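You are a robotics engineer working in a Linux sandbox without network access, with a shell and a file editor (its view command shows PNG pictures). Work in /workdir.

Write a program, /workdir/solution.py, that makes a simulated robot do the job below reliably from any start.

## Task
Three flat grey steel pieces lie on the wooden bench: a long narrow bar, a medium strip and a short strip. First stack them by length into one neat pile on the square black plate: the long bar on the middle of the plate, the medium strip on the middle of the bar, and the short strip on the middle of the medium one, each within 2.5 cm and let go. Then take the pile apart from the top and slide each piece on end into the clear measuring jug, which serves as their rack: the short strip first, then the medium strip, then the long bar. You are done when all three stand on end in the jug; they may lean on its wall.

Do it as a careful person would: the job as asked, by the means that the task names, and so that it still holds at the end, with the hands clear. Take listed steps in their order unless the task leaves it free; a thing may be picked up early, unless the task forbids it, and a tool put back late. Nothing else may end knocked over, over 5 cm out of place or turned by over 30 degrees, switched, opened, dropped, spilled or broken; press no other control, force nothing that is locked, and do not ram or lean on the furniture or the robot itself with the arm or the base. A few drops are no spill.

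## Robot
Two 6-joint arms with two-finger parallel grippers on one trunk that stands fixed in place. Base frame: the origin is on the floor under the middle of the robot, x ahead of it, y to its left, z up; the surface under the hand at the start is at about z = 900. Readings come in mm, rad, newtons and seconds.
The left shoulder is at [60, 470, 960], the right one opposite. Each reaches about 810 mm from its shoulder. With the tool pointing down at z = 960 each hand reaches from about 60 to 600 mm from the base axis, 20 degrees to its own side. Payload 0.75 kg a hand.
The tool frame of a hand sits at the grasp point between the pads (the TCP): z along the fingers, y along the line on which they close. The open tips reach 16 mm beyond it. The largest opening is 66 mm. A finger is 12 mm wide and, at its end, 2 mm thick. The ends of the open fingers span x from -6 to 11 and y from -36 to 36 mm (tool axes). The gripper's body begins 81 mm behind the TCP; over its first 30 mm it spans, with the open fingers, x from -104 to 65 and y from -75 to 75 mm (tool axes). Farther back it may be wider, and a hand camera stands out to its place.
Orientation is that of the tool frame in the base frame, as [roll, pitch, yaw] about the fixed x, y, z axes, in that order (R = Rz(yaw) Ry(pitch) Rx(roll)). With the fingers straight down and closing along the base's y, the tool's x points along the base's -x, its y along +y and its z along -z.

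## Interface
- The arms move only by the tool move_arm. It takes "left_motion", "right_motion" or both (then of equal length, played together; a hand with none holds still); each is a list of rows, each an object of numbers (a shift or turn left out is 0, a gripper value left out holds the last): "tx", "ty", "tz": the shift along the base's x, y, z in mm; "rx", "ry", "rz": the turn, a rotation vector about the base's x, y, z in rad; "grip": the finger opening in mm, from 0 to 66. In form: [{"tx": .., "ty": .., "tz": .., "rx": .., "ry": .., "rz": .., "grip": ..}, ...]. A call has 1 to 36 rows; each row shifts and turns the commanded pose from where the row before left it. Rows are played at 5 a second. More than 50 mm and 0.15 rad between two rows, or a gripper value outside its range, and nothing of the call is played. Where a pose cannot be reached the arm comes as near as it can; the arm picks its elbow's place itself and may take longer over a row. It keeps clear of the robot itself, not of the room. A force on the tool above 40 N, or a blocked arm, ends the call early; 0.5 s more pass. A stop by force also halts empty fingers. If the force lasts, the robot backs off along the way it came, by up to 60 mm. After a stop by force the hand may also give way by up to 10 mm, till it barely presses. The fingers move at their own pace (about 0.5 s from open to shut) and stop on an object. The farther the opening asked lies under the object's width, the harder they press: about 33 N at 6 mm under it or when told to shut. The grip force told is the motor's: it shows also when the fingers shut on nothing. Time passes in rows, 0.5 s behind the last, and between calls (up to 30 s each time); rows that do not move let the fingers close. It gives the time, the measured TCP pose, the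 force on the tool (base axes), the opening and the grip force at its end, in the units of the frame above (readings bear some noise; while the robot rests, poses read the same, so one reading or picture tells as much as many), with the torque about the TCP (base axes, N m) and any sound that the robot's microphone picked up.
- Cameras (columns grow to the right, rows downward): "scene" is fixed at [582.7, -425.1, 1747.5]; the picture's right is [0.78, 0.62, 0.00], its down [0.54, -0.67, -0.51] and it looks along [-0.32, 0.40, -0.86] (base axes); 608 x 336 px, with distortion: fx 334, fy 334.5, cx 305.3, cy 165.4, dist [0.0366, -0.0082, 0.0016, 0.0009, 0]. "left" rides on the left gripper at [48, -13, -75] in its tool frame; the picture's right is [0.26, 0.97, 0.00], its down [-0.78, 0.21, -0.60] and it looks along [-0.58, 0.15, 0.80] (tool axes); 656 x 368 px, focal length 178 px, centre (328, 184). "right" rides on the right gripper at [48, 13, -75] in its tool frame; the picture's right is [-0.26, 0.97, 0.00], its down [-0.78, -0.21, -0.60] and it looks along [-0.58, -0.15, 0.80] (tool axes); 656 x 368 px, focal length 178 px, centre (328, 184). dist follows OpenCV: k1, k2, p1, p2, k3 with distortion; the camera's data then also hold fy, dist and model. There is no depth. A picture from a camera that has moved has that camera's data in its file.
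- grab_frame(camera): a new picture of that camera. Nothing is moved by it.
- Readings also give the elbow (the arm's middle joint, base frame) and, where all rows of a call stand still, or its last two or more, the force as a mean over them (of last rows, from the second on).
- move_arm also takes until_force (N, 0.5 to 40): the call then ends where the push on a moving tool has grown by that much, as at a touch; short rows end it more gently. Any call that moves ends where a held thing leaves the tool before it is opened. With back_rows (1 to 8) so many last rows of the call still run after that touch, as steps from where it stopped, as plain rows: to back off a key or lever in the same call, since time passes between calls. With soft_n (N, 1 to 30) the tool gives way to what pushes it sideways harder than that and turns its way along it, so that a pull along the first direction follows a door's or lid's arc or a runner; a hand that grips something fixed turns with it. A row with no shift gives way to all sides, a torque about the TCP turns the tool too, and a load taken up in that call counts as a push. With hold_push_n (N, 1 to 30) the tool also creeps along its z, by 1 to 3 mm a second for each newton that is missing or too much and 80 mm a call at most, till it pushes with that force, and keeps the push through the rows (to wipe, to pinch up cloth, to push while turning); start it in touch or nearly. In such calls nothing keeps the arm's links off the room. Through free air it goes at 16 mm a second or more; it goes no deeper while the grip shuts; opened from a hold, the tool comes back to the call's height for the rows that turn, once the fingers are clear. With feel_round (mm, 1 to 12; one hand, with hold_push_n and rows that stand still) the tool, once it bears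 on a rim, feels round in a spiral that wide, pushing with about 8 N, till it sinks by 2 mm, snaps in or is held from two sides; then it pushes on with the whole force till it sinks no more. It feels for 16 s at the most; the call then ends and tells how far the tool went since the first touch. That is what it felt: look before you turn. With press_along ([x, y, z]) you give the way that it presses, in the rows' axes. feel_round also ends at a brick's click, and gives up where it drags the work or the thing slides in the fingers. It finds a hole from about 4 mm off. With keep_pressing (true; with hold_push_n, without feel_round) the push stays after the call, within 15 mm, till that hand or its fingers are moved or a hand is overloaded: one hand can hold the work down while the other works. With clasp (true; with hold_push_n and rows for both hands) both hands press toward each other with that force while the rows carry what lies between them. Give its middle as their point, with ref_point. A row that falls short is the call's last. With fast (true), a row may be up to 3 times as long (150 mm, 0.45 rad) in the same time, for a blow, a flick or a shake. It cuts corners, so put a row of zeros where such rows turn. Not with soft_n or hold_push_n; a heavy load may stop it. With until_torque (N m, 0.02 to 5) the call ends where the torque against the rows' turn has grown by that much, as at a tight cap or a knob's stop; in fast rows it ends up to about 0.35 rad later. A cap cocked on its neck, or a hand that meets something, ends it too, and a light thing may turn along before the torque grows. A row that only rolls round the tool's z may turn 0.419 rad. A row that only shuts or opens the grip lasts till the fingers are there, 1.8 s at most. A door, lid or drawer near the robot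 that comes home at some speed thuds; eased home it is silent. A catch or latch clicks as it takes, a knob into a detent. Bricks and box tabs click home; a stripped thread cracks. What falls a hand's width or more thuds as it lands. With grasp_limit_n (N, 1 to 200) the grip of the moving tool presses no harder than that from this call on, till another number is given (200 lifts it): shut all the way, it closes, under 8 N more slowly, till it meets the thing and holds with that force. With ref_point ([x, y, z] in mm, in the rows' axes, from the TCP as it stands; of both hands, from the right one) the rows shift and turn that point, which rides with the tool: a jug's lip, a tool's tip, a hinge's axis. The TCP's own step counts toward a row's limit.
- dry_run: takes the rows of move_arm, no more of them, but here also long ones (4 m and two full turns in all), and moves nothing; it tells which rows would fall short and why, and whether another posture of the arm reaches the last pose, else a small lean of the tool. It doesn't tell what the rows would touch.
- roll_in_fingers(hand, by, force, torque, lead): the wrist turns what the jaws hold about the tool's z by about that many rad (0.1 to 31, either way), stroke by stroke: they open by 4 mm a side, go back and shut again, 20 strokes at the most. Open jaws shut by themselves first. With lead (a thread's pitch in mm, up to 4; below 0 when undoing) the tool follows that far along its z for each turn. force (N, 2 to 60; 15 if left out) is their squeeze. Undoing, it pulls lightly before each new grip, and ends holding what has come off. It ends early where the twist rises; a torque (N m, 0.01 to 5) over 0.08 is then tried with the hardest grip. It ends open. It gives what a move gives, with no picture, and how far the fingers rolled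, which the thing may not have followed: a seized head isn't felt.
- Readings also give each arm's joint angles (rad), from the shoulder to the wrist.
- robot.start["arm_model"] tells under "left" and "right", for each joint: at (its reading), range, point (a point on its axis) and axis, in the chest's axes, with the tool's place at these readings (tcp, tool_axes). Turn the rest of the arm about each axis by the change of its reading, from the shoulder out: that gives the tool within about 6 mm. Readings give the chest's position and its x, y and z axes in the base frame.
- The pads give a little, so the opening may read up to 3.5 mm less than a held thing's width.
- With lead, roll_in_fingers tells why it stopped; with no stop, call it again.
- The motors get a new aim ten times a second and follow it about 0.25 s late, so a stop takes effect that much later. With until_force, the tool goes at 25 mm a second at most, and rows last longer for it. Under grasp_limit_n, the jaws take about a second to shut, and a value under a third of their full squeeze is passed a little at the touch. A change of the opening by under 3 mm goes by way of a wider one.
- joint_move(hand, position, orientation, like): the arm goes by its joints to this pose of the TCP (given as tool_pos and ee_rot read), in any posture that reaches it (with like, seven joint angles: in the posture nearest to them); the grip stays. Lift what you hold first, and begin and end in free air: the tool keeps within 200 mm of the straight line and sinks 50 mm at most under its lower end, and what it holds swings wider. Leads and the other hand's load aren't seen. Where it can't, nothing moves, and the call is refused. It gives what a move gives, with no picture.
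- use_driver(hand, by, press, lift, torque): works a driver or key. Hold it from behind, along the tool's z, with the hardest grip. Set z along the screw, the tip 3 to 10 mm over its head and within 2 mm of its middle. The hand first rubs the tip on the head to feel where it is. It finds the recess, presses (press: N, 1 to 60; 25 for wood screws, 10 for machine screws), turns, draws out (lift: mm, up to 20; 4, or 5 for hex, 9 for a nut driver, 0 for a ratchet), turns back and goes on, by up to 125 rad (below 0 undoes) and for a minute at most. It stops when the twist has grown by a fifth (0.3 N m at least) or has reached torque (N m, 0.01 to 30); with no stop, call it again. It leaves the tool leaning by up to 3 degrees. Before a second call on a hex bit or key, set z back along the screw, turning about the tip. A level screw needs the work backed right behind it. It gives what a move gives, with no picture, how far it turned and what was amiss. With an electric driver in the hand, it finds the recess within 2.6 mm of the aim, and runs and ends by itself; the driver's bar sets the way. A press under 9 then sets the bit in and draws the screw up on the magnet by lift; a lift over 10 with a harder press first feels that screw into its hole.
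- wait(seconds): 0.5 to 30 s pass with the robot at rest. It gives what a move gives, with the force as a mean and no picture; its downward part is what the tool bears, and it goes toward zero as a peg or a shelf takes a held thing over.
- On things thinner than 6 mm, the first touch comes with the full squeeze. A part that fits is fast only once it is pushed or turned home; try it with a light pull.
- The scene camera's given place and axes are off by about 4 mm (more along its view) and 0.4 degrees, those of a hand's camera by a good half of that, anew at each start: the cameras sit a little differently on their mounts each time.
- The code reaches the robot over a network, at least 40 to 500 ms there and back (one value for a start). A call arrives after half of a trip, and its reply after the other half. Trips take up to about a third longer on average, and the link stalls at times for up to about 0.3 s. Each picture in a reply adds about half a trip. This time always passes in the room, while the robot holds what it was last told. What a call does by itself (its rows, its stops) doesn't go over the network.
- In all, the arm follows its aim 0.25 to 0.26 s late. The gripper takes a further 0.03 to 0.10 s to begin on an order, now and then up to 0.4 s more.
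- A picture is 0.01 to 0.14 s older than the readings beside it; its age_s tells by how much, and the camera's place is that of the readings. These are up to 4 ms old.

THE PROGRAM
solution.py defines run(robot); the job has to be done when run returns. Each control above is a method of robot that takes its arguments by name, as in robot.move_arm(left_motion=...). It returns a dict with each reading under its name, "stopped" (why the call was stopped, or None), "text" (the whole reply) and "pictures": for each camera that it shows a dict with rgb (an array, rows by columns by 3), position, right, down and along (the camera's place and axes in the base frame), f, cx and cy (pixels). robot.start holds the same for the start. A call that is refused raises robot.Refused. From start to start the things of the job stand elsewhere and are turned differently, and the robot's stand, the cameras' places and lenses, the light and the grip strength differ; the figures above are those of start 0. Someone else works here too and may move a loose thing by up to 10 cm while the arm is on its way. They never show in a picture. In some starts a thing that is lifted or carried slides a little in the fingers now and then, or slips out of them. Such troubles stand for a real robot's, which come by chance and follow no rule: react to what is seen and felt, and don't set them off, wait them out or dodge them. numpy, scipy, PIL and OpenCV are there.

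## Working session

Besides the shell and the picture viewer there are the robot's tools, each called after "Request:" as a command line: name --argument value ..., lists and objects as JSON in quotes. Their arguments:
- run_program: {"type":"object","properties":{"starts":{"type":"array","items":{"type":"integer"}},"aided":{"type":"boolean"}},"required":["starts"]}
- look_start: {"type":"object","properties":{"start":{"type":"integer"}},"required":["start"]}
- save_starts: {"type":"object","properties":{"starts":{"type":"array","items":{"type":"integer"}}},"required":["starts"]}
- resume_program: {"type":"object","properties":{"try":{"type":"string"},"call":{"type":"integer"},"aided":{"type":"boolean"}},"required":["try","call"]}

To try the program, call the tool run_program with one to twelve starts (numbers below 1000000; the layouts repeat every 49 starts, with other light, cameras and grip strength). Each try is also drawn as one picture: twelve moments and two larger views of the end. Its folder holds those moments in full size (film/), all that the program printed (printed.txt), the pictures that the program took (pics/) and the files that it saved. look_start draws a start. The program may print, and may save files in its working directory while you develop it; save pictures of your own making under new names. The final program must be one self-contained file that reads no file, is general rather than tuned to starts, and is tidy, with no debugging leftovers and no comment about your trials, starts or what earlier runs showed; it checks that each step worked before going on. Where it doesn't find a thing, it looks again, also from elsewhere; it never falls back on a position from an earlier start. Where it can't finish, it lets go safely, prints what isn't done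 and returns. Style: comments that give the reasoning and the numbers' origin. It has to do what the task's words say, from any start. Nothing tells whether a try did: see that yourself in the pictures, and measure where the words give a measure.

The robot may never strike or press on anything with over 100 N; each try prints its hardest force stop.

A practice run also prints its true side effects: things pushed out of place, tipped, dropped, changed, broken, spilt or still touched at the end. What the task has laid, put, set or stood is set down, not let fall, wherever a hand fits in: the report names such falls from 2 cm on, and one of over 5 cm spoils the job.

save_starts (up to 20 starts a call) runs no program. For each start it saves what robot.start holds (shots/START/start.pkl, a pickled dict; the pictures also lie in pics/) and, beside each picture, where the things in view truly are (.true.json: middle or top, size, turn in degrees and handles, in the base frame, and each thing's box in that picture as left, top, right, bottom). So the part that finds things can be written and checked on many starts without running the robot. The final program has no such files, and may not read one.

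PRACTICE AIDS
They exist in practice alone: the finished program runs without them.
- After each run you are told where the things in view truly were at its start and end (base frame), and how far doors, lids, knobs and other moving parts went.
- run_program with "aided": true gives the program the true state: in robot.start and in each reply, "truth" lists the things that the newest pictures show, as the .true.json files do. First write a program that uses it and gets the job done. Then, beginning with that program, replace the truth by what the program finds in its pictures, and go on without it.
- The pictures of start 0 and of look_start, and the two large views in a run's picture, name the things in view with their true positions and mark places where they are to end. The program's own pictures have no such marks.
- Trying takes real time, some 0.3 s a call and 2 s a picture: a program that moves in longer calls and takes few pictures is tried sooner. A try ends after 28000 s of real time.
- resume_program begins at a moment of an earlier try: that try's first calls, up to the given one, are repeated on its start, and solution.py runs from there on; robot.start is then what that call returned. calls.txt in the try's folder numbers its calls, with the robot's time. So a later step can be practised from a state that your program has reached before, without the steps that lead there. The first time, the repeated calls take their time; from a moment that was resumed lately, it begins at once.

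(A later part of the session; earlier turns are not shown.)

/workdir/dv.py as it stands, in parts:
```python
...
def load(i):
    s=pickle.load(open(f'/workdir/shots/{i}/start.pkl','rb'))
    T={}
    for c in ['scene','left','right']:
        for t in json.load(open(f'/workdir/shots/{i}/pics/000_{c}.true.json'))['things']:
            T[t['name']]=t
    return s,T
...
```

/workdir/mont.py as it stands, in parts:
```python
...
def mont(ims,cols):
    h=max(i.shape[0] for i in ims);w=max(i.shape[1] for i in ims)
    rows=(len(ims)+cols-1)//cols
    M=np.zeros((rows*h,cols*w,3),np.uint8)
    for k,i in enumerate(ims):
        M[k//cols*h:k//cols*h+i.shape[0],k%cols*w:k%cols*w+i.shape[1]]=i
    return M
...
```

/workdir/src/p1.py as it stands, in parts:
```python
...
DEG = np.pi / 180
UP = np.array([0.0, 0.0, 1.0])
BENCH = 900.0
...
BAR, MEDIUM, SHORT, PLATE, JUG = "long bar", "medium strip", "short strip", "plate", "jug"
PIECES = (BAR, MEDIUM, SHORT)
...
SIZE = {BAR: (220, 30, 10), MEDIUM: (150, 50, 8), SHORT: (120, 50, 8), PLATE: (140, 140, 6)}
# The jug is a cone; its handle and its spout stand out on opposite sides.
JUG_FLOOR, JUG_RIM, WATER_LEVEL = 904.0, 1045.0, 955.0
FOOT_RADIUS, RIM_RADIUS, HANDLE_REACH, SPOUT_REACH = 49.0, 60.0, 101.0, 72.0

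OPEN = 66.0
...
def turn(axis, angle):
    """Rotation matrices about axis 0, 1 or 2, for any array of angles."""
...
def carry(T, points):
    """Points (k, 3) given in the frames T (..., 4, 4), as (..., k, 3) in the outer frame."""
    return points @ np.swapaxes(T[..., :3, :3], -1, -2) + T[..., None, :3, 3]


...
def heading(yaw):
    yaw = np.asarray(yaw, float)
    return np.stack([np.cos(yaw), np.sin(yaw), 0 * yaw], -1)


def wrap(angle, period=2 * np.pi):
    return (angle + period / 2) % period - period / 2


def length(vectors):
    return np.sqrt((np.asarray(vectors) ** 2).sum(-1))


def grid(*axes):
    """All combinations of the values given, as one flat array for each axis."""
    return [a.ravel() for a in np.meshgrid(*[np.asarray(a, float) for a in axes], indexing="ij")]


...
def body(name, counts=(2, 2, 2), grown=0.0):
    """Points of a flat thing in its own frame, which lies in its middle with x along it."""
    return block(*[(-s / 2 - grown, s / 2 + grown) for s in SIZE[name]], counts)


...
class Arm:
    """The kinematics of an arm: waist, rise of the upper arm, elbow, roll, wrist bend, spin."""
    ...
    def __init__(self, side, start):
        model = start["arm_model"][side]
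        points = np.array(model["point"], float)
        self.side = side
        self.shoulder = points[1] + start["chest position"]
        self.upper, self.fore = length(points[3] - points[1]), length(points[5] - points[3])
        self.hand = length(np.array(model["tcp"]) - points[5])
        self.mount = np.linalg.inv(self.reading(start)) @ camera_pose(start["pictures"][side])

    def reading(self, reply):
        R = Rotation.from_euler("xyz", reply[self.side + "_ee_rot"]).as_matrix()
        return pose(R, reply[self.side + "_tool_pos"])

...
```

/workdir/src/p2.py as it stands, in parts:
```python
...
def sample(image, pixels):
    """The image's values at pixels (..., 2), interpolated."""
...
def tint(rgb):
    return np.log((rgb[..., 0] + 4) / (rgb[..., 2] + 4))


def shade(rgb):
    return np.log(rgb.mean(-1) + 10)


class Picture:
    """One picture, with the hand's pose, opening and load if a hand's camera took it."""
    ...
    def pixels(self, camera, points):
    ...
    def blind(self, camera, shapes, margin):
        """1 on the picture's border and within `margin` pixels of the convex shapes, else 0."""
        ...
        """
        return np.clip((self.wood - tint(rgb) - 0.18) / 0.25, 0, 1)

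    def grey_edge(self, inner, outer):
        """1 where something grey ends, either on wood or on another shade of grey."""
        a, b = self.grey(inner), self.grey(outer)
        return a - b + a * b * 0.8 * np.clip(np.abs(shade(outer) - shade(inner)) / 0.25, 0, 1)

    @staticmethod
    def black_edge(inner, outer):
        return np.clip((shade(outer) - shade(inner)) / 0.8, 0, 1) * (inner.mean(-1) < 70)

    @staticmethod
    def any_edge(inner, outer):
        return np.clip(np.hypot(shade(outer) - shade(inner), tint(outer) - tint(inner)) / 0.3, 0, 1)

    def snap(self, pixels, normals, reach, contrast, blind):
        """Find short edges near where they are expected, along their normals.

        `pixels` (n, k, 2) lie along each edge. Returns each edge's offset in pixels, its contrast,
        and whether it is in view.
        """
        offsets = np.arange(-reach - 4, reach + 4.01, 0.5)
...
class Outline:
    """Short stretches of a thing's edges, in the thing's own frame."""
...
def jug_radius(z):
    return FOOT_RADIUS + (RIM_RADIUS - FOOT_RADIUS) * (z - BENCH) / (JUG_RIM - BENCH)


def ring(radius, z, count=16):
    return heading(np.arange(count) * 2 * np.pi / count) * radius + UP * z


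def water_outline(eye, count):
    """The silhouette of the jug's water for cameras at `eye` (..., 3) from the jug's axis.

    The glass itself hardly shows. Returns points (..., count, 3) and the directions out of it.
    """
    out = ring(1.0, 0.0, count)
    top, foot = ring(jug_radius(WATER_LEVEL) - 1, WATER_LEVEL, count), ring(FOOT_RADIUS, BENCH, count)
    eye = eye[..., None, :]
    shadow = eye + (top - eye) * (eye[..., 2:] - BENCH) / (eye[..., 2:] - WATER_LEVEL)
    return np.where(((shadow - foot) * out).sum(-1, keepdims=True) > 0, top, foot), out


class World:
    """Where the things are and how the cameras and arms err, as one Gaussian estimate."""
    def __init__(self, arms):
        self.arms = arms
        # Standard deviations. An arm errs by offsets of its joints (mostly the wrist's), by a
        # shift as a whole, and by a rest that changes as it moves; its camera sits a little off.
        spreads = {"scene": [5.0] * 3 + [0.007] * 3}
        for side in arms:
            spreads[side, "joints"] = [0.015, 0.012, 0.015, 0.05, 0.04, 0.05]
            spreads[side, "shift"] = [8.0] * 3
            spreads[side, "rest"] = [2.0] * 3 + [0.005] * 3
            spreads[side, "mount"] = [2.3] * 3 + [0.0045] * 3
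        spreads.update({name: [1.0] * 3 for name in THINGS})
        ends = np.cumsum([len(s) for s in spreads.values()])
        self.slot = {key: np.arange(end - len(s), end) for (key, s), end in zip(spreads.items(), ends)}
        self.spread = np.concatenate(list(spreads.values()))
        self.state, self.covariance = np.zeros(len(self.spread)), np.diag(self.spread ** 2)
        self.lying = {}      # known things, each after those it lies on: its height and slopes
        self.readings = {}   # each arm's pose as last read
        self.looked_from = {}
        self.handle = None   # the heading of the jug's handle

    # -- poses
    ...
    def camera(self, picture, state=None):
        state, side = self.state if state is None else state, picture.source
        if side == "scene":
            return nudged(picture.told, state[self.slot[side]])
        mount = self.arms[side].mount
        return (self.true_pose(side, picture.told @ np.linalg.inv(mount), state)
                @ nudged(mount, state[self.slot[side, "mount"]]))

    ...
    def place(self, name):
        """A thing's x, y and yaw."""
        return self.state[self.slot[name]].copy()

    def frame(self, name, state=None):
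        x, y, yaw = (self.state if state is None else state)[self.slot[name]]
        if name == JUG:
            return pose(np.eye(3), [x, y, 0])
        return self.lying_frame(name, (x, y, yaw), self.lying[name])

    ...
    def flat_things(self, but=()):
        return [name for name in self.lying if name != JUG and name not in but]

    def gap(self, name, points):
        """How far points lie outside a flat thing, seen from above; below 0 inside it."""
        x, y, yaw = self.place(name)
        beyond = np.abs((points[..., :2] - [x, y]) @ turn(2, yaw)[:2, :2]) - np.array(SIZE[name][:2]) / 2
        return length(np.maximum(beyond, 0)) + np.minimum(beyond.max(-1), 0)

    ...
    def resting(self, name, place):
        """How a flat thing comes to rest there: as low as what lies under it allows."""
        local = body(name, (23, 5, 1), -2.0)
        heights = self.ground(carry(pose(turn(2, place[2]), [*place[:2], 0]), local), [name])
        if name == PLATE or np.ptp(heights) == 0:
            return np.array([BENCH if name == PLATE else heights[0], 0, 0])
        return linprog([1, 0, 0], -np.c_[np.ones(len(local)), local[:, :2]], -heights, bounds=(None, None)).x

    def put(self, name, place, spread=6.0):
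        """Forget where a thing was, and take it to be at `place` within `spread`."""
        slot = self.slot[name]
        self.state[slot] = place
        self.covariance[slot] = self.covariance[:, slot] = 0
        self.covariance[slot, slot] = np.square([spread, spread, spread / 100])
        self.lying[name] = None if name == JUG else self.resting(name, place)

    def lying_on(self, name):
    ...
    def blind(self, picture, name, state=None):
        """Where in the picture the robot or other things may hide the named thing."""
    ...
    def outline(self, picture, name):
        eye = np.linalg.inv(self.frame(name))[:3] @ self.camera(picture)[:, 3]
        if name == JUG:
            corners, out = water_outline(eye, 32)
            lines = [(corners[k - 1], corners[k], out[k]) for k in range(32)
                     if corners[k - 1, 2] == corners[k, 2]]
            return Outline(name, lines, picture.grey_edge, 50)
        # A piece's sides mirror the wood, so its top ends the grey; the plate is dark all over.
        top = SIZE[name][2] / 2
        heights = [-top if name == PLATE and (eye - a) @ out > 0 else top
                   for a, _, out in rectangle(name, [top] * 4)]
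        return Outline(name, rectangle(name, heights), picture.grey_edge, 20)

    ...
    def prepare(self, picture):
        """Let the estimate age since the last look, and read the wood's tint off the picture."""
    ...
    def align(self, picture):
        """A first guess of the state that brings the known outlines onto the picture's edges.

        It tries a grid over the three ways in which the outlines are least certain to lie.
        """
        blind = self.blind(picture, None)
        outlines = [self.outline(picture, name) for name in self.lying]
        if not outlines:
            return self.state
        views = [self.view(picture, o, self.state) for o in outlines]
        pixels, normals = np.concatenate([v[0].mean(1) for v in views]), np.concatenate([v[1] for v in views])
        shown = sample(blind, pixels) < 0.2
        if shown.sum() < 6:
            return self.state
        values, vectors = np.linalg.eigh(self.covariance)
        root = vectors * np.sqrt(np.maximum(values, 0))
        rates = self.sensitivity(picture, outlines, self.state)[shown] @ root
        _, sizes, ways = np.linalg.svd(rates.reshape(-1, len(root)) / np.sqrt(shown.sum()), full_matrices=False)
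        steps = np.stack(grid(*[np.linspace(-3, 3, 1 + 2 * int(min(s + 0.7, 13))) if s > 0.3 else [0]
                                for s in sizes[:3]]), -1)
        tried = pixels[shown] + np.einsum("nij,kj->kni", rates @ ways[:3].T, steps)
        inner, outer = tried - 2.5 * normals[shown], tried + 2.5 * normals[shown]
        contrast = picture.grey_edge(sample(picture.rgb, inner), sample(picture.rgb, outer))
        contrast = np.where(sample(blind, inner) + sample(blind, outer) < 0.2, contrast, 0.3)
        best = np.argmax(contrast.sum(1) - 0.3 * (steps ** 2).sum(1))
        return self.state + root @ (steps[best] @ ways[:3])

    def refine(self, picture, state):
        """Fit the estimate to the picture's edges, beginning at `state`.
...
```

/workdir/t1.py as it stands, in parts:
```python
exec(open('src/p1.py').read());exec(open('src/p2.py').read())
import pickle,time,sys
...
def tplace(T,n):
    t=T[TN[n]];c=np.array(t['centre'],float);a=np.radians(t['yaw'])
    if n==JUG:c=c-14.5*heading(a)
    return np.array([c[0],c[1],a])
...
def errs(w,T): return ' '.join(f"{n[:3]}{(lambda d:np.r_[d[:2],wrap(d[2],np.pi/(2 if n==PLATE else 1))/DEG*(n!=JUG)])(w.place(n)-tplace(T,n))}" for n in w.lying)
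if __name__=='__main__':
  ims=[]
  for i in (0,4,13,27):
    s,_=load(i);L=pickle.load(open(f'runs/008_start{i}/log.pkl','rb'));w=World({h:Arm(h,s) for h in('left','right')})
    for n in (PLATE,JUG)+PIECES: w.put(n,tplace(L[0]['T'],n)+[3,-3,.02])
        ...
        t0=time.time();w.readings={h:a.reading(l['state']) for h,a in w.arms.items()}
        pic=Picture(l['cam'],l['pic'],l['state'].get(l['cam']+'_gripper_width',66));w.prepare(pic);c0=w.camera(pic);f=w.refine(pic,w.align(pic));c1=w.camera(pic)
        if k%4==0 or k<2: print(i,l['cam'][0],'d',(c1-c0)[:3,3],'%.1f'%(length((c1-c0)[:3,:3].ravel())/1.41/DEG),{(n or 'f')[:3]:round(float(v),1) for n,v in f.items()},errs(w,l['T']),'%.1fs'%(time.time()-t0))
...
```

View /workdir/dev/a.png

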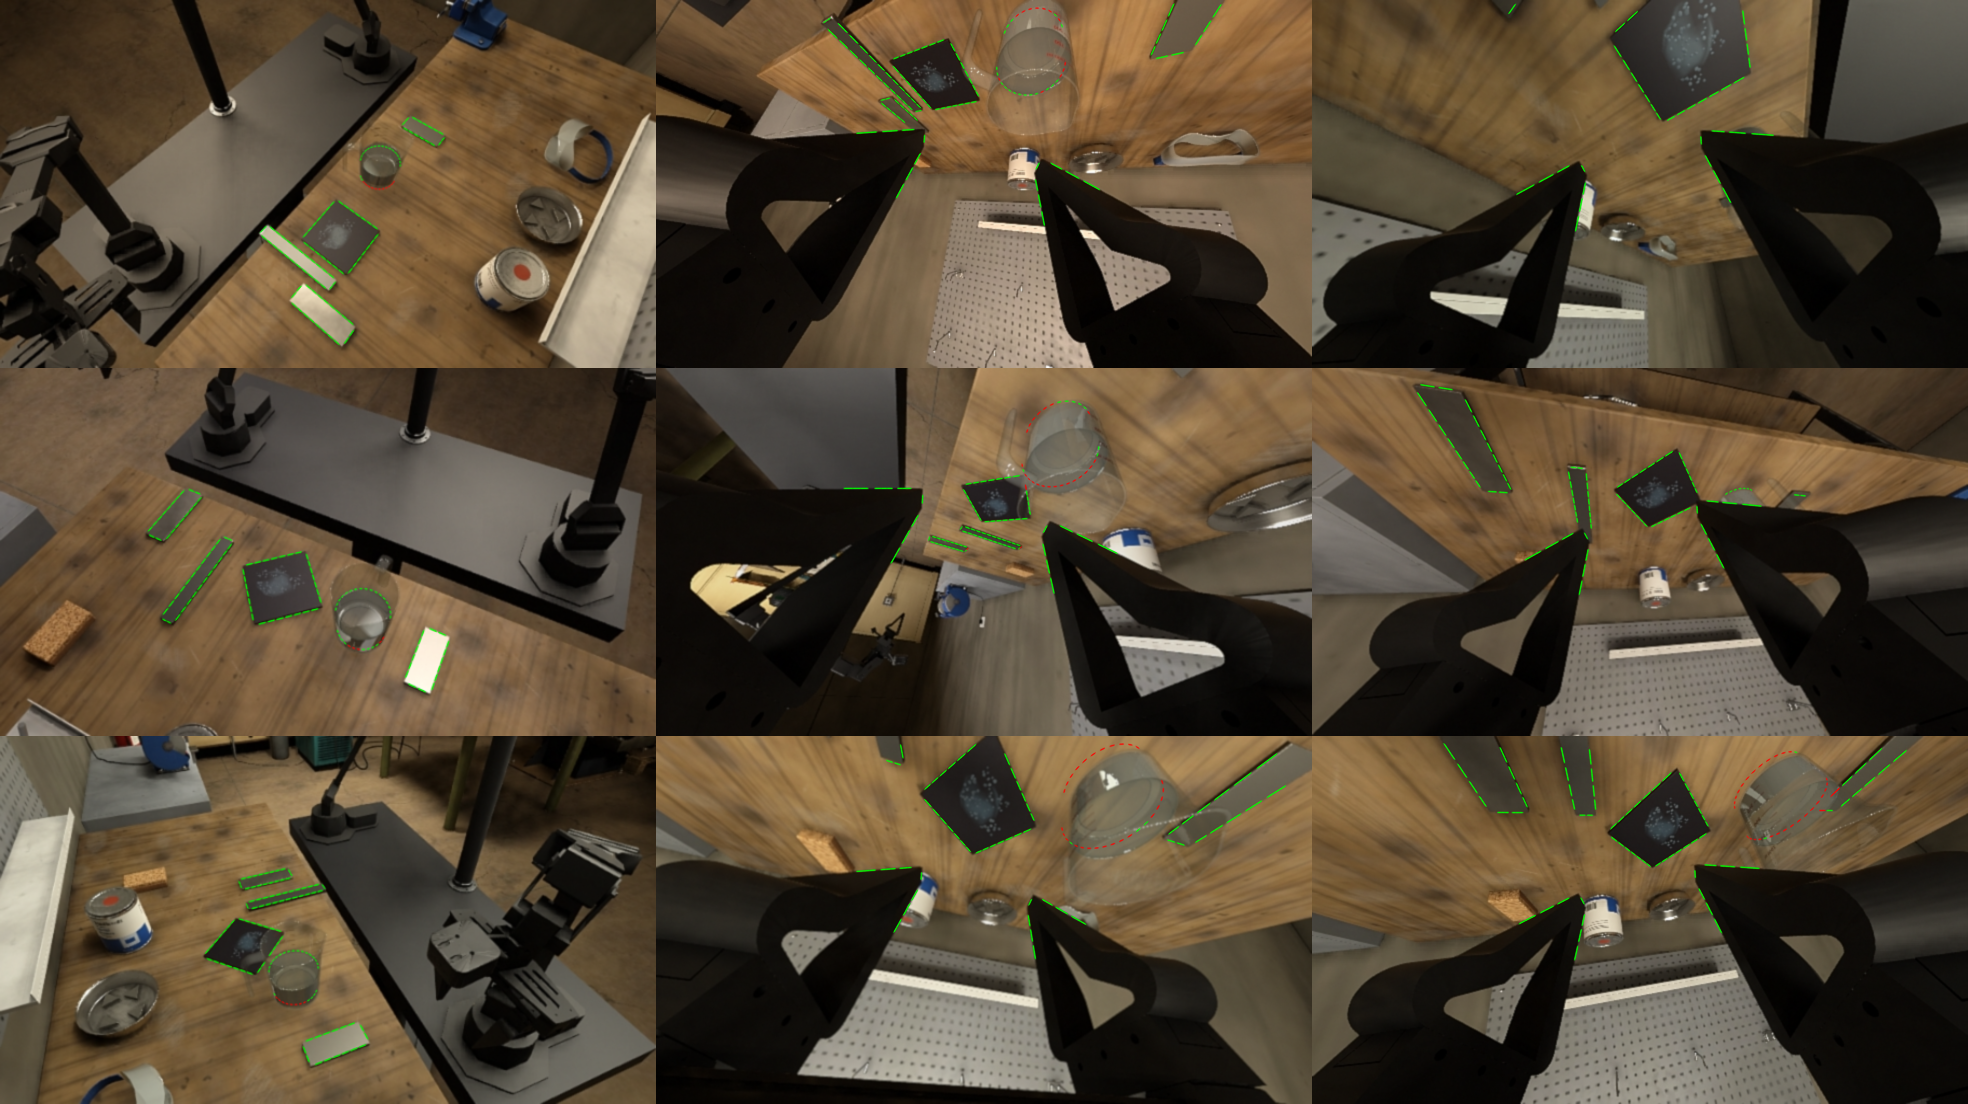

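```bash
cd /workdir && cat > t2.py <<'EOF'
exec(open('t1.py').read().split("if __name__")[0])
views=[]
for i in (0,4,13,27):
    s,_=load(i);L=pickle.load(open(f'runs/008_start{i}/log.pkl','rb'));w=World({h:Arm(h,s) for h in('left','right')})
    for n in (PLATE,)+PIECES: w.put(n,tplace(L[0]['T'],n),.4)
    for rep in(0,1):
      for k,l in enumerate(L):
        if rep==0 and k%2: continue
        w.readings={h:a.reading(l['state']) for h,a in w.arms.items()}
        pic=Picture(l['cam'],l['pic'],l['state'].get(l['cam']+'_gripper_width',66));w.prepare(pic);f=w.refine(pic,w.align(pic))
        if rep: views.append((i,pic,w.camera(pic),w.blind(pic,JUG),tplace(l['T'],JUG)))
pickle.dump([(i,p.__dict__,c,b.astype(np.uint8),j) for i,p,c,b,j in views],open('dev/jugviews.pkl','wb'))
EOF
python3 t2.py; cat > t3.py <<'EOF'
exec(open('t1.py').read().split("if __name__")[0])
V=pickle.load(open('dev/jugviews.pkl','rb'))
r=np.arange(25,70,.5);z=np.arange(1055,890,-1.);R,Z=np.meshgrid(r,z);out=[]
for i in (0,4,13,27):
    acc=np.zeros((3,)+R.shape);cnt=acc*0+1e-6;H=0;HC=1e-6
    for k,d,c,b,j in V:
        if k!=i or d['source']=='scene':continue
        p=Picture.__new__(Picture);p.__dict__=d;b=b.astype(np.float32);J=np.r_[j[:2],0]
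        if length((c[:3,3]-J)[:2])>330: continue
        away=np.arctan2(*(J-c[:3,3])[1::-1])
        for a in np.arange(0,360,8)*DEG:
            u=heading(a+away);P=J+R[...,None]*u+Z[...,None]*UP;uv=p.pixels(c,P);t=p.pixels(c,P+heading(a+away+np.pi/2))-uv;n=t[...,::-1]*[-1,1]/length(t)[...,None];n*=np.sign(((p.pixels(c,P+u)-uv)*n).sum(-1))[...,None]
            ok=sample(b,uv)<.1;e=tint(sample(p.rgb,uv+n))-tint(sample(p.rgb,uv-n));e2=shade(sample(p.rgb,uv))*2-shade(sample(p.rgb,uv+2*n))-shade(sample(p.rgb,uv-2*n))
            acc[0]+=e.clip(-.2,.2)*ok;cnt[0]+=ok;acc[1]+=e2.clip(-.2,.2)*ok;cnt[1]+=ok
        rr,zz=np.meshgrid(np.arange(-90,115,1.),z);P=J+rr[...,None]*heading(j[2])+zz[...,None]*UP;uv=p.pixels(c,P)
        wt=(sample(b,uv)<.1)*abs(np.sin(j[2]-away))**2;H=H+(p.wood-tint(sample(p.rgb,uv))).clip(0,.5)*wt;HC=HC+wt
    A=acc/cnt;sm=A[0]
    for nm,m,z0,z1 in(('water',A[0],935,975),('foot',A[0],890,915),('rim',A[1],1030,1055)):
        mm=np.where((Z>z0)&(Z<z1),m,-1);k=np.unravel_index(mm.argmax(),mm.shape);print(i,nm,R[k],Z[k],round(m[k],3),end=' | ')
    print()
    out.append(cv2.resize((np.hstack([128+A[0]*900,128+A[1]*900,H/HC*600])).clip(0,255).astype(np.uint8),None,fx=2.4,fy=2.4))
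cv2.imwrite('dev/a.png',mont([cv2.cvtColor(o,cv2.COLOR_GRAY2BGR) for o in out],2))
EOF
python3 t3.py
```

```text
0 water 53.5 967.0 0.127 | 0 foot 50.0 900.0 0.055 | 0 rim 57.5 1045.0 0.037 | 
4 water 52.5 969.0 0.131 | 4 foot 50.0 904.0 0.052 | 4 rim 59.0 1046.0 0.086 | 
13 water 54.0 968.0 0.101 | 13 foot 49.0 903.0 0.06 | 13 rim 59.5 1045.0 0.072 | 
27 water 52.5 970.0 0.104 | 27 foot 50.0 904.0 0.05 | 27 rim 56.5 1047.0 0.044 | 
```

View /workdir/dev/a.png

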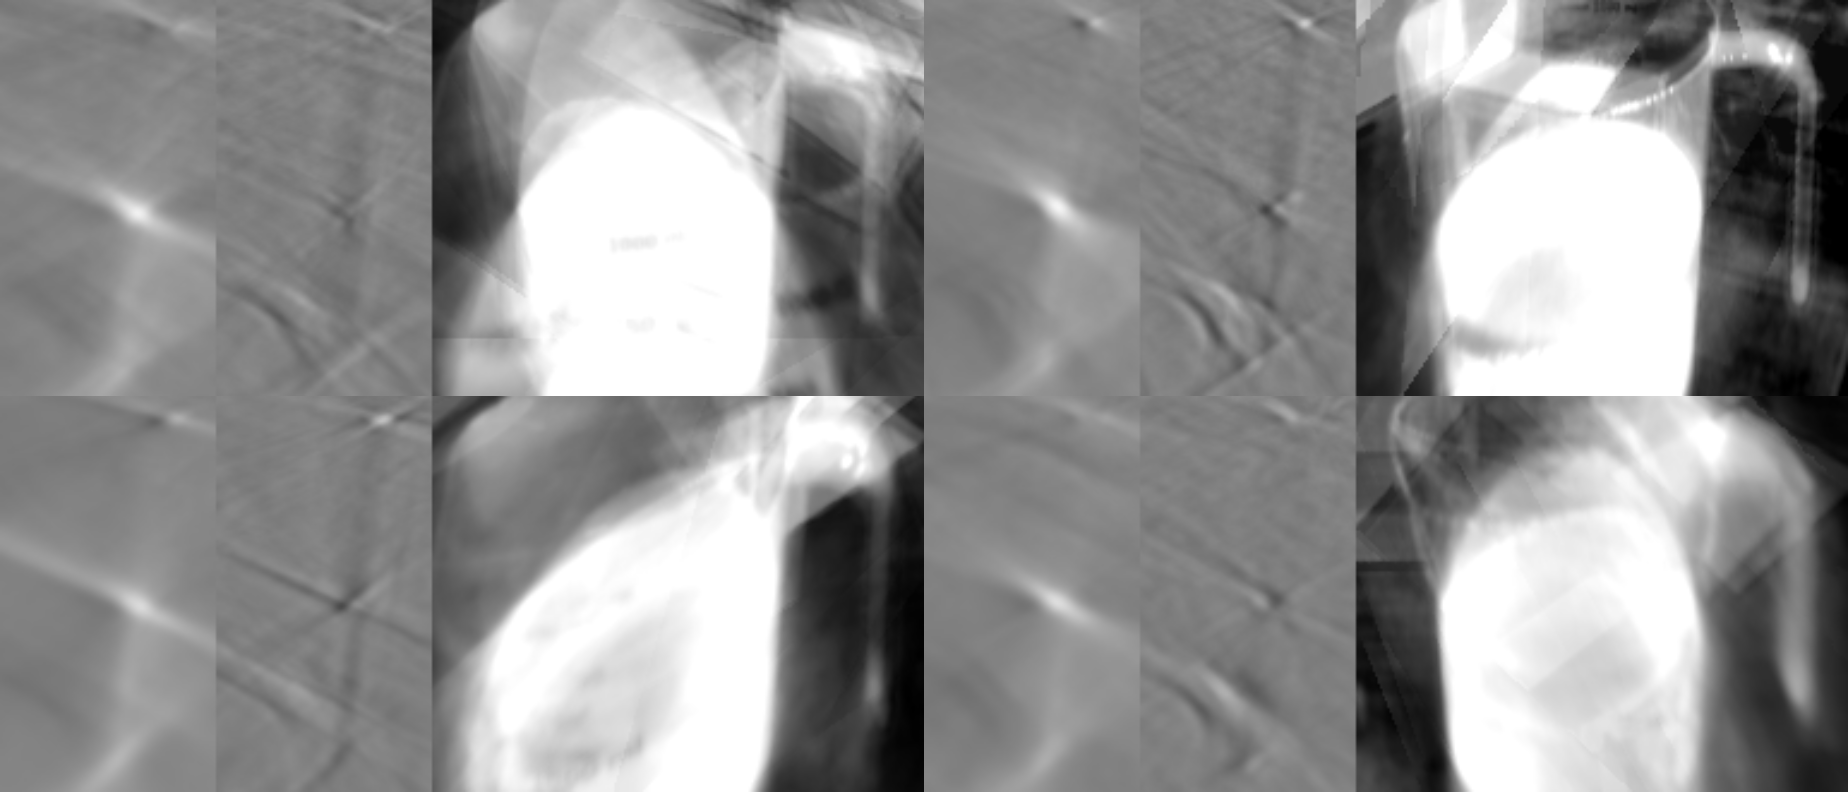

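```bash
cd /workdir && python3 - <<'EOF'
s=open('src/p1.py').read()
s=s.replace('''JUG_FLOOR, JUG_RIM, WATER_LEVEL = 904.0, 1045.0, 955.0
FOOT_RADIUS, RIM_RADIUS, HANDLE_REACH, SPOUT_REACH = 49.0, 60.0, 101.0, 72.0
''','''JUG_FLOOR, JUG_RIM, WATER_LEVEL = 904.0, 1045.0, 968.5
FOOT_RADIUS, RIM_RADIUS, WALL, HANDLE_REACH, SPOUT_REACH = 50.5, 60.0, 2.5, 101.0, 72.0
# The middle line of the handle: radius, height and half its width.
HANDLE = np.array([[68, 1035, 12], [77, 1035, 12], [86, 1032, 11], [93, 1025, 10], [96, 1012, 9], [96, 998, 8],
                   [96, 984, 8], [96, 970, 7], [95, 956, 6], [95, 942, 5]], float)
BEARINGS = np.arange(72) * 5 * DEG
''')
open('src/p1.py','w').write(s)
s=open('src/p2.py').read()
s=s.replace('''    top, foot = ring(jug_radius(WATER_LEVEL) - 1, WATER_LEVEL, count), ring(FOOT_RADIUS, BENCH, count)
    eye = eye[..., None, :]
    shadow = eye + (top - eye) * (eye[..., 2:] - BENCH) / (eye[..., 2:] - WATER_LEVEL)
    return np.where(((shadow - foot) * out).sum(-1, keepdims=True) > 0, top, foot), out
''','''    top, foot = ring(jug_radius(WATER_LEVEL) - 2, WATER_LEVEL, count), ring(FOOT_RADIUS, BENCH + 2, count)
    eye = eye[..., None, :]
    shadow = eye + (top - eye) * (eye[..., 2:] - BENCH) / np.maximum(eye[..., 2:] - WATER_LEVEL, 1)
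    return np.where(((shadow - foot) * out).sum(-1, keepdims=True) > 0, top, foot), out
''')
s=s.replace('''            corners, out = water_outline(eye, 32)
            lines = [(corners[k - 1], corners[k], out[k]) for k in range(32)
                     if corners[k - 1, 2] == corners[k, 2]]
            return Outline(name, lines, picture.grey_edge, 50)
''','''            points, out = water_outline(eye, 24)
            tangents = np.cross(UP, out) * 12
            return Outline(name, list(zip(points - tangents, points + tangents, out)), picture.water_edge, 24)
''')
s=s.replace('''    @staticmethod
    def black_edge(''','''    @staticmethod
    def water_edge(inner, outer):
        """Glass greys the wood a little and water more, so any rise of the tint counts."""
        return np.clip((tint(outer) - tint(inner)) / 0.15, -1, 1)

    @staticmethod
    def black_edge(''')
s=s.replace('''        contrast = picture.grey_edge(sample(picture.rgb, inner), sample(picture.rgb, outer))
''','''        contrast = picture.grey_edge(sample(picture.rgb, inner), sample(picture.rgb, outer))
''')
s=s.replace('''        self.handle = None   # the heading of the jug's handle
''','''        self.handle_votes = np.zeros(len(BEARINGS))
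''')
s=s.replace('''        self.lying[name] = None if name == JUG else self.resting(name, place)
''','''        self.lying[name] = None if name == JUG else self.resting(name, place)
''')
s+='''
    # -- searching

    def search_flat(self, picture, name, area, height, prefer=None):
        """The best place for a flat thing whose top is at `height`, with its score.

        The picture is warped to a view from above, in which each side of the rectangle is scored
        by the share of it that is an edge. A side that is hidden scores a little, so a whole
        rectangle gets 1, one with a hidden end about 0.7 and one with a wrong end under 0.5.
        """
        cell = 2.0 if picture.source != "scene" else 2.5
        half = np.array(SIZE[name][:2]) / 2 / cell
        middle = np.array([area[0] + area[1], area[2] + area[3]]) / 2
        count = int(np.hypot(area[1] - area[0], area[3] - area[2]) / cell + 2 * half[0]) + 8
        steps = (np.arange(count) - (count - 1) / 2) * cell
        points = np.stack(np.meshgrid(steps + middle[0], steps + middle[1], [height]), -1)[:, :, 0]
        pixels = picture.pixels(self.camera(picture), points)
        rgb, shown = sample(picture.rgb, pixels), sample(self.blind(picture, name), pixels) < 0.2
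        allowed = (np.abs(points[..., :2] - middle) <= [(area[1] - area[0]) / 2, (area[3] - area[2]) / 2]).all(-1)
        bonus = np.where(allowed, 0.0, -9.0)
        for other in self.flat_things([name]):
            if other != PLATE and self.lying[other][0] + SIZE[other][2] > height - 4:
                bonus -= 9 * (self.gap(other, points) < 0)
        if prefer is not None:
            bonus -= 0.1 * np.minimum(length(points[..., :2] - prefer[:2]) / 15, 1)
        plan = np.dstack([picture.grey(rgb), shade(rgb), shown, bonus]).astype(np.float32)

        def score(yaw):
            warp = cv2.getRotationMatrix2D(((count - 1) / 2,) * 2, float(yaw / DEG), 1)
            grey, light, seen, extra = cv2.split(cv2.warpAffine(plan, warp, (count, count), borderValue=(0, 0, 0, -9)))
            sides, views = [], []
            for axis, reach, span in ((1, half[0], half[1]), (0, half[1], half[0])):
                a, b = np.roll(grey, 1, axis), np.roll(grey, -2, axis)
                both = (np.roll(seen, 1, axis) * np.roll(seen, -2, axis) > 0.9).astype(np.float32)
                step = a * b * 0.8 * np.minimum(np.abs(np.roll(light, 1, axis) - np.roll(light, -2, axis)) / 0.25, 1)
                box = (1, int(2 * span) - 2 | 1) if axis else (int(2 * span) - 2 | 1, 1)
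                view = cv2.blur(both, box)
                for sign in (1, -1):
                    move = -int(round(sign * reach - 0.5))
                    views.append(np.roll(view, move, axis))
                    sides.append(np.roll(cv2.blur((sign * (a - b) + step) * both, box), move, axis)
                                 + 0.45 * (1 - views[-1]))
            inside = cv2.blur(np.where(seen > 0.9, grey, 0.8), (int(2 * half[0]) - 4 | 1, int(2 * half[1]) - 4 | 1))
            total = 0.125 * sum(sides) + 0.5 * np.minimum.reduce(sides) - (1 - inside) + extra
            row, column = np.unravel_index(np.argmax(total), total.shape)
            xy = middle + turn(2, yaw)[:2, :2] @ [steps[column], steps[row]]
            return float(total[row, column]), (xy[0], xy[1], yaw)

        first = 0 if prefer is None else prefer[2]
        best = max(score(first + a * DEG) for a in range(0, 90 if name == PLATE else 180, 4))
        return max(score(best[1][2] + a * DEG) for a in (-2, -1, 0, 1, 2))

    def search_jug(self, picture, area):
        """The best place for the jug, scored like a flat thing by the outline of its water."""
        camera, blind = self.camera(picture), self.blind(picture, JUG)

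        def score(x, y):
            axes = np.stack([x, y, 0 * x], -1)
            points, out = water_outline(camera[:3, 3] - axes, 24)
            inner, outer = (picture.pixels(camera, axes[:, None] + points + 5 * s * out) for s in (-1, 1))
            shown = sample(blind, inner) + sample(blind, outer) < 0.2
            inside = sample(picture.rgb, inner)
            edge = picture.water_edge(inside, sample(picture.rgb, outer))
            # Against a grey background the water has no outline, and wood is no water.
            shown &= picture.grey(sample(picture.rgb, picture.pixels(camera, axes[:, None] + points + 14 * out))) < 0.95
            edge = np.where(shown, edge - (picture.grey(inside) < 0.15), 0.25)
            total = edge.mean(1)
            best = np.argmax(total)
            return float(total[best]), (x[best], y[best], 0.0)

        _, (x, y, _) = score(*grid(np.arange(area[0], area[1], 5), np.arange(area[2], area[3], 5)))
        return score(*grid(x + np.arange(-5, 6), y + np.arange(-5, 6)))

    def vote_handle(self, picture):
        """Add this picture's evidence on the handle: a band that is greyer than both its sides."""
        camera, axis = self.camera(picture), self.frame(JUG)[:3, 3]
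        points = axis + heading(BEARINGS)[:, None] * HANDLE[:, :1] + UP * HANDLE[:, 1:2]
        pixels = picture.pixels(camera, points)
        along = np.gradient(pixels, axis=1)
        normals = along[..., ::-1] * [-1, 1] / (length(along)[..., None] + 1e-9)
        # The handle is a flat strap, some 8 mm thick.
        wide = picture.pixels(camera, points + heading(BEARINGS + np.pi / 2)[:, None] * HANDLE[:, 2:]) - pixels
        scale = picture.focal[0] / length(points - camera[:3, 3])
        reach = (np.abs((wide * normals).sum(-1)) + 7 * scale + 1)[..., None] * normals
        glass = carry(self.frame(JUG), np.concatenate([ring(jug_radius(z), z) for z in (BENCH, JUG_RIM)]))
        flats = [carry(self.frame(name), body(name)) for name in self.flat_things()]
        blind = np.maximum(self.blind(picture, JUG), picture.blind(camera, [glass] + flats, 0))
        probes = np.stack([pixels, pixels - reach, pixels + reach])
        smooth = cv2.GaussianBlur(picture.rgb, (0, 0), 0.8)
        middle, left, right = tint(sample(smooth, probes))
        shown = (sample(blind, probes).max(0) < 0.2) & (np.minimum(left, right) > picture.wood - 0.25)
        self.handle_votes += (shown * np.clip((np.minimum(left, right) - middle - 0.04) / 0.06, -1, 1)).sum(1)

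    def handle_bearings(self):
        """Which bearings the handle may have, as far as the pictures tell."""
        return self.handle_votes > self.handle_votes.max() - 5
'''
open('src/p2.py','w').write(s)
EOF
cat > t4.py <<'EOF'
exec(open('t1.py').read().split("if __name__")[0])
ims=[]
for i in range(int(sys.argv[1]),49,2):
    s,T=load(i);w=World({h:Arm(h,s) for h in('left','right')});w.readings={h:a.reading(s) for h,a in w.arms.items()}
    pic=Picture('scene',s['pictures']['scene']);w.prepare(pic);line=f'{i:2d}';t0=time.time();A=(270,700,-540,560)
    for n in (PLATE,BAR,MEDIUM,SHORT,JUG):
        sc,pl=w.search_jug(pic,A) if n==JUG else w.search_flat(pic,n,A,BENCH+SIZE[n][2])
        e=length((np.array(pl)-tplace(T,n))[:2]);line+=f' {n[:3]} {sc:.2f}/{e:3.0f}'+('*' if e>20 else ' ')
        if e<20: w.put(n,pl,10)
    if JUG in w.lying:
        w.refine(pic,w.state);w.vote_handle(pic);v=w.handle_votes;line+=f' jug {(w.place(JUG)-tplace(T,JUG)-np.mean([w.place(n)-tplace(T,n) for n in w.flat_things()],0))[:2]} h {wrap(BEARINGS[v.argmax()]-tplace(T,JUG)[2])/DEG:.0f} v{v.max():.1f} n{w.handle_bearings().sum()}'
    print(line,'%.0fs'%(time.time()-t0),flush=True)
EOF
export OMP_NUM_THREADS=1; (python3 t4.py 0 > dev/o0.txt &  python3 t4.py 1 > dev/o1.txt; wait); sort -n dev/o0.txt dev/o1.txt
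```

```text
 0 pla 0.44/  4  lon 0.37/158* med 0.88/  5  sho 0.59/  7  jug 0.70/  3  jug [-1.2  1.7] h -39 v1.0 n47 9s
 1 pla 0.71/  7  lon 0.96/ 10  med 0.99/  7  sho 0.43/ 11  jug 0.73/232* 10s
 2 pla 0.90/  2  lon 0.96/  3  med 0.95/  4  sho 0.60/  1  jug 0.71/229* 8s
 3 pla 0.36/ 14  lon 0.37/223* med 0.40/208* sho 0.98/  8  jug 0.68/ 15  jug [ 0.6 -1. ] h 178 v0.0 n47 8s
 4 pla 0.32/  1  lon 0.42/  5  med 0.42/333* sho 0.98/  8  jug 0.76/215* 7s
 5 pla 0.43/ 16  lon 0.51/ 18  med 0.33/281* sho 0.99/ 17  jug 0.74/174* 6s
 6 pla 0.48/  3  lon 0.46/  9  med 0.38/314* sho 0.97/  6  jug 0.76/  8  jug [-2.2 -1.4] h -140 v0.0 n48 7s
 7 pla 0.49/  3  lon 0.81/  7  med 0.38/  6  sho 0.96/  3  jug 0.79/  7  jug [-1.4 -0.6] h 79 v0.5 n44 7s
 8 pla 0.90/  9  lon 0.90/ 11  med 0.98/ 10  sho 0.77/ 11  jug 0.56/209* 6s
 9 pla 0.29/  7  lon 0.27/781* med 0.34/215* sho 0.91/  1  jug 0.82/  4  jug [-1.3 -1.6] h -130 v0.0 n51 6s
10 pla 0.28/  8  lon 0.42/  5  med 0.34/322* sho 0.97/  5  jug 0.52/196* 6s
11 pla 0.54/  4  lon 0.84/  6  med 0.62/671* sho 0.98/  3  jug 0.77/  7  jug [-1.6  0.1] h 84 v0.0 n50 6s
12 pla 0.26/403* lon 0.37/182* med 0.41/310* sho 0.84/  6  jug 0.96/  5  jug [ 0.5 -1.7] h 1 v3.3 n39 6s
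13 pla 0.84/  2  lon 0.83/  2  med 0.51/  3  sho 0.99/  2  jug 0.68/188* 6s
14 pla 0.69/  8  lon 0.98/ 12  med 0.99/  9  sho 0.69/  9  jug 0.58/234* 6s
15 pla 0.58/ 11  lon 0.71/ 14  med 0.44/ 14  sho 1.00/  7  jug 0.90/ 11  jug [-0.7  1.2] h -56 v0.0 n40 6s
16 pla 0.69/  5  lon 0.87/  7  med 0.47/656* sho 0.95/  3  jug 0.81/208* 6s
17 pla 0.25/594* lon 0.28/841* med 0.33/252* sho 0.81/ 13  jug 0.85/ 13  jug [-0.4 -2.3] h 115 v-0.5 n46 6s
18 pla 0.28/195* lon 0.37/164* med 0.34/289* sho 0.94/  3  jug 1.00/  7  jug [ 1.9 -2.1] h -151 v0.3 n44 6s
19 pla 0.82/ 10  lon 0.98/  8  med 0.98/  8  sho 0.44/ 15  jug 0.80/ 13  jug [0.1 3.1] h 0 v5.2 n2 6s
20 pla 0.50/  2  lon 0.41/  4  med 0.43/322* sho 0.99/  3  jug 0.92/  2  jug [-1.1 -0.7] h -3 v4.2 n20 6s
21 pla 0.63/  8  lon 0.97/  5  med 0.99/  6  sho 0.66/  6  jug 0.64/277* 6s
22 pla 0.52/  9  lon 0.83/  8  med 0.32/284* sho 0.99/  4  jug 0.76/200* 6s
23 pla 0.25/  7  lon 0.30/  7  med 0.34/248* sho 0.96/  2  jug 0.72/214* 6s
24 pla 0.43/  5  lon 0.73/  8  med 0.33/270* sho 0.99/  3  jug 0.74/149* 5s
25 pla 0.34/ 18  lon 0.46/ 18  med 0.41/217* sho 0.88/ 10  jug 0.68/  9  jug [ 4.1 -0.8] h -5 v2.0 n27 6s
26 pla 0.46/  7  lon 0.53/ 10  med 0.44/298* sho 0.91/  6  jug 0.90/  7  jug [ 0.5 -4. ] h 2 v3.9 n6 6s
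27 pla 0.36/ 12  lon 0.75/ 15  med 0.40/262* sho 0.99/  9  jug 0.83/  6  jug [-1.  -4.7] h 10 v1.1 n49 6s
28 pla 0.32/  8  lon 0.42/ 10  med 0.41/720* sho 0.84/  7  jug 0.95/ 13  jug [-0.2 -4.6] h 3 v7.5 n3 6s
29 pla 0.34/ 15  lon 0.44/ 18  med 0.32/320* sho 0.99/ 12  jug 0.72/253* 6s
30 pla 0.33/  5  lon 0.41/  8  med 0.34/236* sho 0.99/  7  jug 0.71/171* 6s
31 pla 0.25/568* lon 0.39/227* med 0.38/ 11  sho 0.99/  2  jug 0.85/  5  jug [ 2.4 -4.7] h -41 v0.0 n36 6s
32 pla 0.37/ 16  lon 0.41/210* med 0.40/289* sho 0.93/ 11  jug 0.82/ 13  jug [-0.3 -2. ] h 5 v0.6 n52 6s
33 pla 0.49/  9  lon 0.52/ 11  med 0.50/193* sho 0.95/  7  jug 0.75/  7  jug [1.8 0.3] h 0 v2.4 n32 6s
34 pla 0.38/ 15  lon 0.39/104* med 0.41/225* sho 0.98/  8  jug 0.88/ 11  jug [1.8 0.1] h 3 v3.0 n4 6s
35 pla 0.25/552* lon 0.67/  8  med 0.39/835* sho 0.99/  8  jug 0.74/  8  jug [-2.2 -5.2] h -167 v0.0 n41 6s
36 pla 0.67/  8  lon 0.99/  4  med 0.99/  5  sho 0.73/ 13  jug 0.68/215* 6s
37 pla 0.29/  2  lon 0.36/190* med 0.39/293* sho 0.99/  1  jug 0.65/  1  jug [0.6 0.5] h 36 v0.0 n36 6s
38 pla 0.36/  9  lon 0.79/  7  med 0.43/  9  sho 0.60/ 11  jug 0.94/  7  jug [4.8 3.7] h -35 v0.0 n56 6s
39 pla 0.26/523* lon 0.30/761* med 0.35/314* sho 0.98/ 12  jug 0.61/175* 6s
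40 pla 0.28/ 13  lon 0.35/822* med 0.37/198* sho 0.98/ 10  jug 0.78/ 10  jug [-0.9 -1.8] h -2 v3.0 n19 6s
41 pla 0.25/731* lon 0.41/605* med 0.43/581* sho 0.98/  4  jug 0.69/  8  jug [ 0.2 -0.7] h 3 v2.0 n8 6s
42 pla 0.28/  5  lon 0.36/  7  med 0.36/253* sho 0.99/  4  jug 0.45/  6  jug [-0.6  0.8] h 73 v0.0 n38 6s
43 pla 0.41/  8  lon 0.69/ 10  med 0.46/ 10  sho 0.99/  6  jug 0.58/193* 6s
44 pla 0.60/ 12  lon 0.73/ 10  med 0.73/  8  sho 0.95/  9  jug 0.62/210* 6s
45 pla 0.42/  4  lon 0.43/277* med 0.46/277* sho 0.96/  1  jug 0.85/  7  jug [-0.1 -1.4] h 3 v6.9 n3 7s
46 pla 0.42/  1  lon 0.60/  0  med 0.46/633* sho 0.80/  2  jug 0.74/234* 6s
47 pla 0.29/  7  lon 0.35/ 11  med 0.33/287* sho 0.88/  2  jug 0.98/  3  jug [1.6 0.9] h 3 v4.9 n3 6s
48 pla 0.37/  7  lon 0.36/253* med 0.37/193* sho 1.00/  3  jug 0.55/227* 5s
```

```bash
cd /workdir && cat > t5.py <<'EOF'
exec(open('t1.py').read().split("if __name__")[0])
ims=[]
for i in (3,9,12,17,23,39):
    s,T=load(i);w=World({h:Arm(h,s) for h in('left','right')});w.readings={h:a.reading(s) for h,a in w.arms.items()}
    pic=Picture('scene',s['pictures']['scene']);w.prepare(pic);line=f'{i:2d} wood {pic.wood:.2f}'
    for n in (PLATE,BAR,MEDIUM,SHORT):
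        w.put(n,tplace(T,n));c=sample(pic.rgb,pic.pixels(w.camera(pic),carry(w.frame(n),body(n,(9,3,1),-10)+[0,0,14])));line+=f' {n[:3]} {np.median(tint(c)):.2f} {np.median(c,0).round()}'
    print(line)
    g=cv2.cvtColor((pic.grey(pic.rgb)*255).astype(np.uint8),cv2.COLOR_GRAY2BGR);g[...,2]|=(w.blind(pic,None)*120).astype(np.uint8);g[...,0]=g[...,0]*(1-w.blind(pic,None))
    ims+=[g]
cv2.imwrite('dev/a.png',mont(ims,3))
EOF
python3 t5.py
```

```text
 3 wood 0.76 pla 0.25 [40. 32. 27.] lon 0.30 [67. 59. 48.] med 0.34 [87. 76. 59.] sho 0.28 [146. 132. 109.]
 9 wood 0.75 pla 0.26 [45. 39. 39.] lon 0.62 [108.  82.  56.] med 0.55 [82. 66. 49.] sho 0.31 [111.  95.  75.]
12 wood 0.80 pla 0.39 [29. 25. 19.] lon 0.68 [88. 67. 41.] med 0.69 [90. 68. 40.] sho 0.33 [80. 71. 55.]
17 wood 0.79 pla 0.31 [40. 35. 33.] lon 0.66 [93. 72. 47.] med 0.57 [81. 66. 47.] sho 0.36 [122. 105.  83.]
23 wood 0.79 pla 0.31 [46. 36. 30.] lon 0.35 [73. 61. 49.] med 0.42 [81. 66. 49.] sho 0.24 [238. 216. 187.]
39 wood 0.74 pla 0.24 [31. 25. 23.] lon 0.29 [53. 47. 38.] med 0.37 [59. 51. 40.] sho 0.26 [126. 114.  94.]
```

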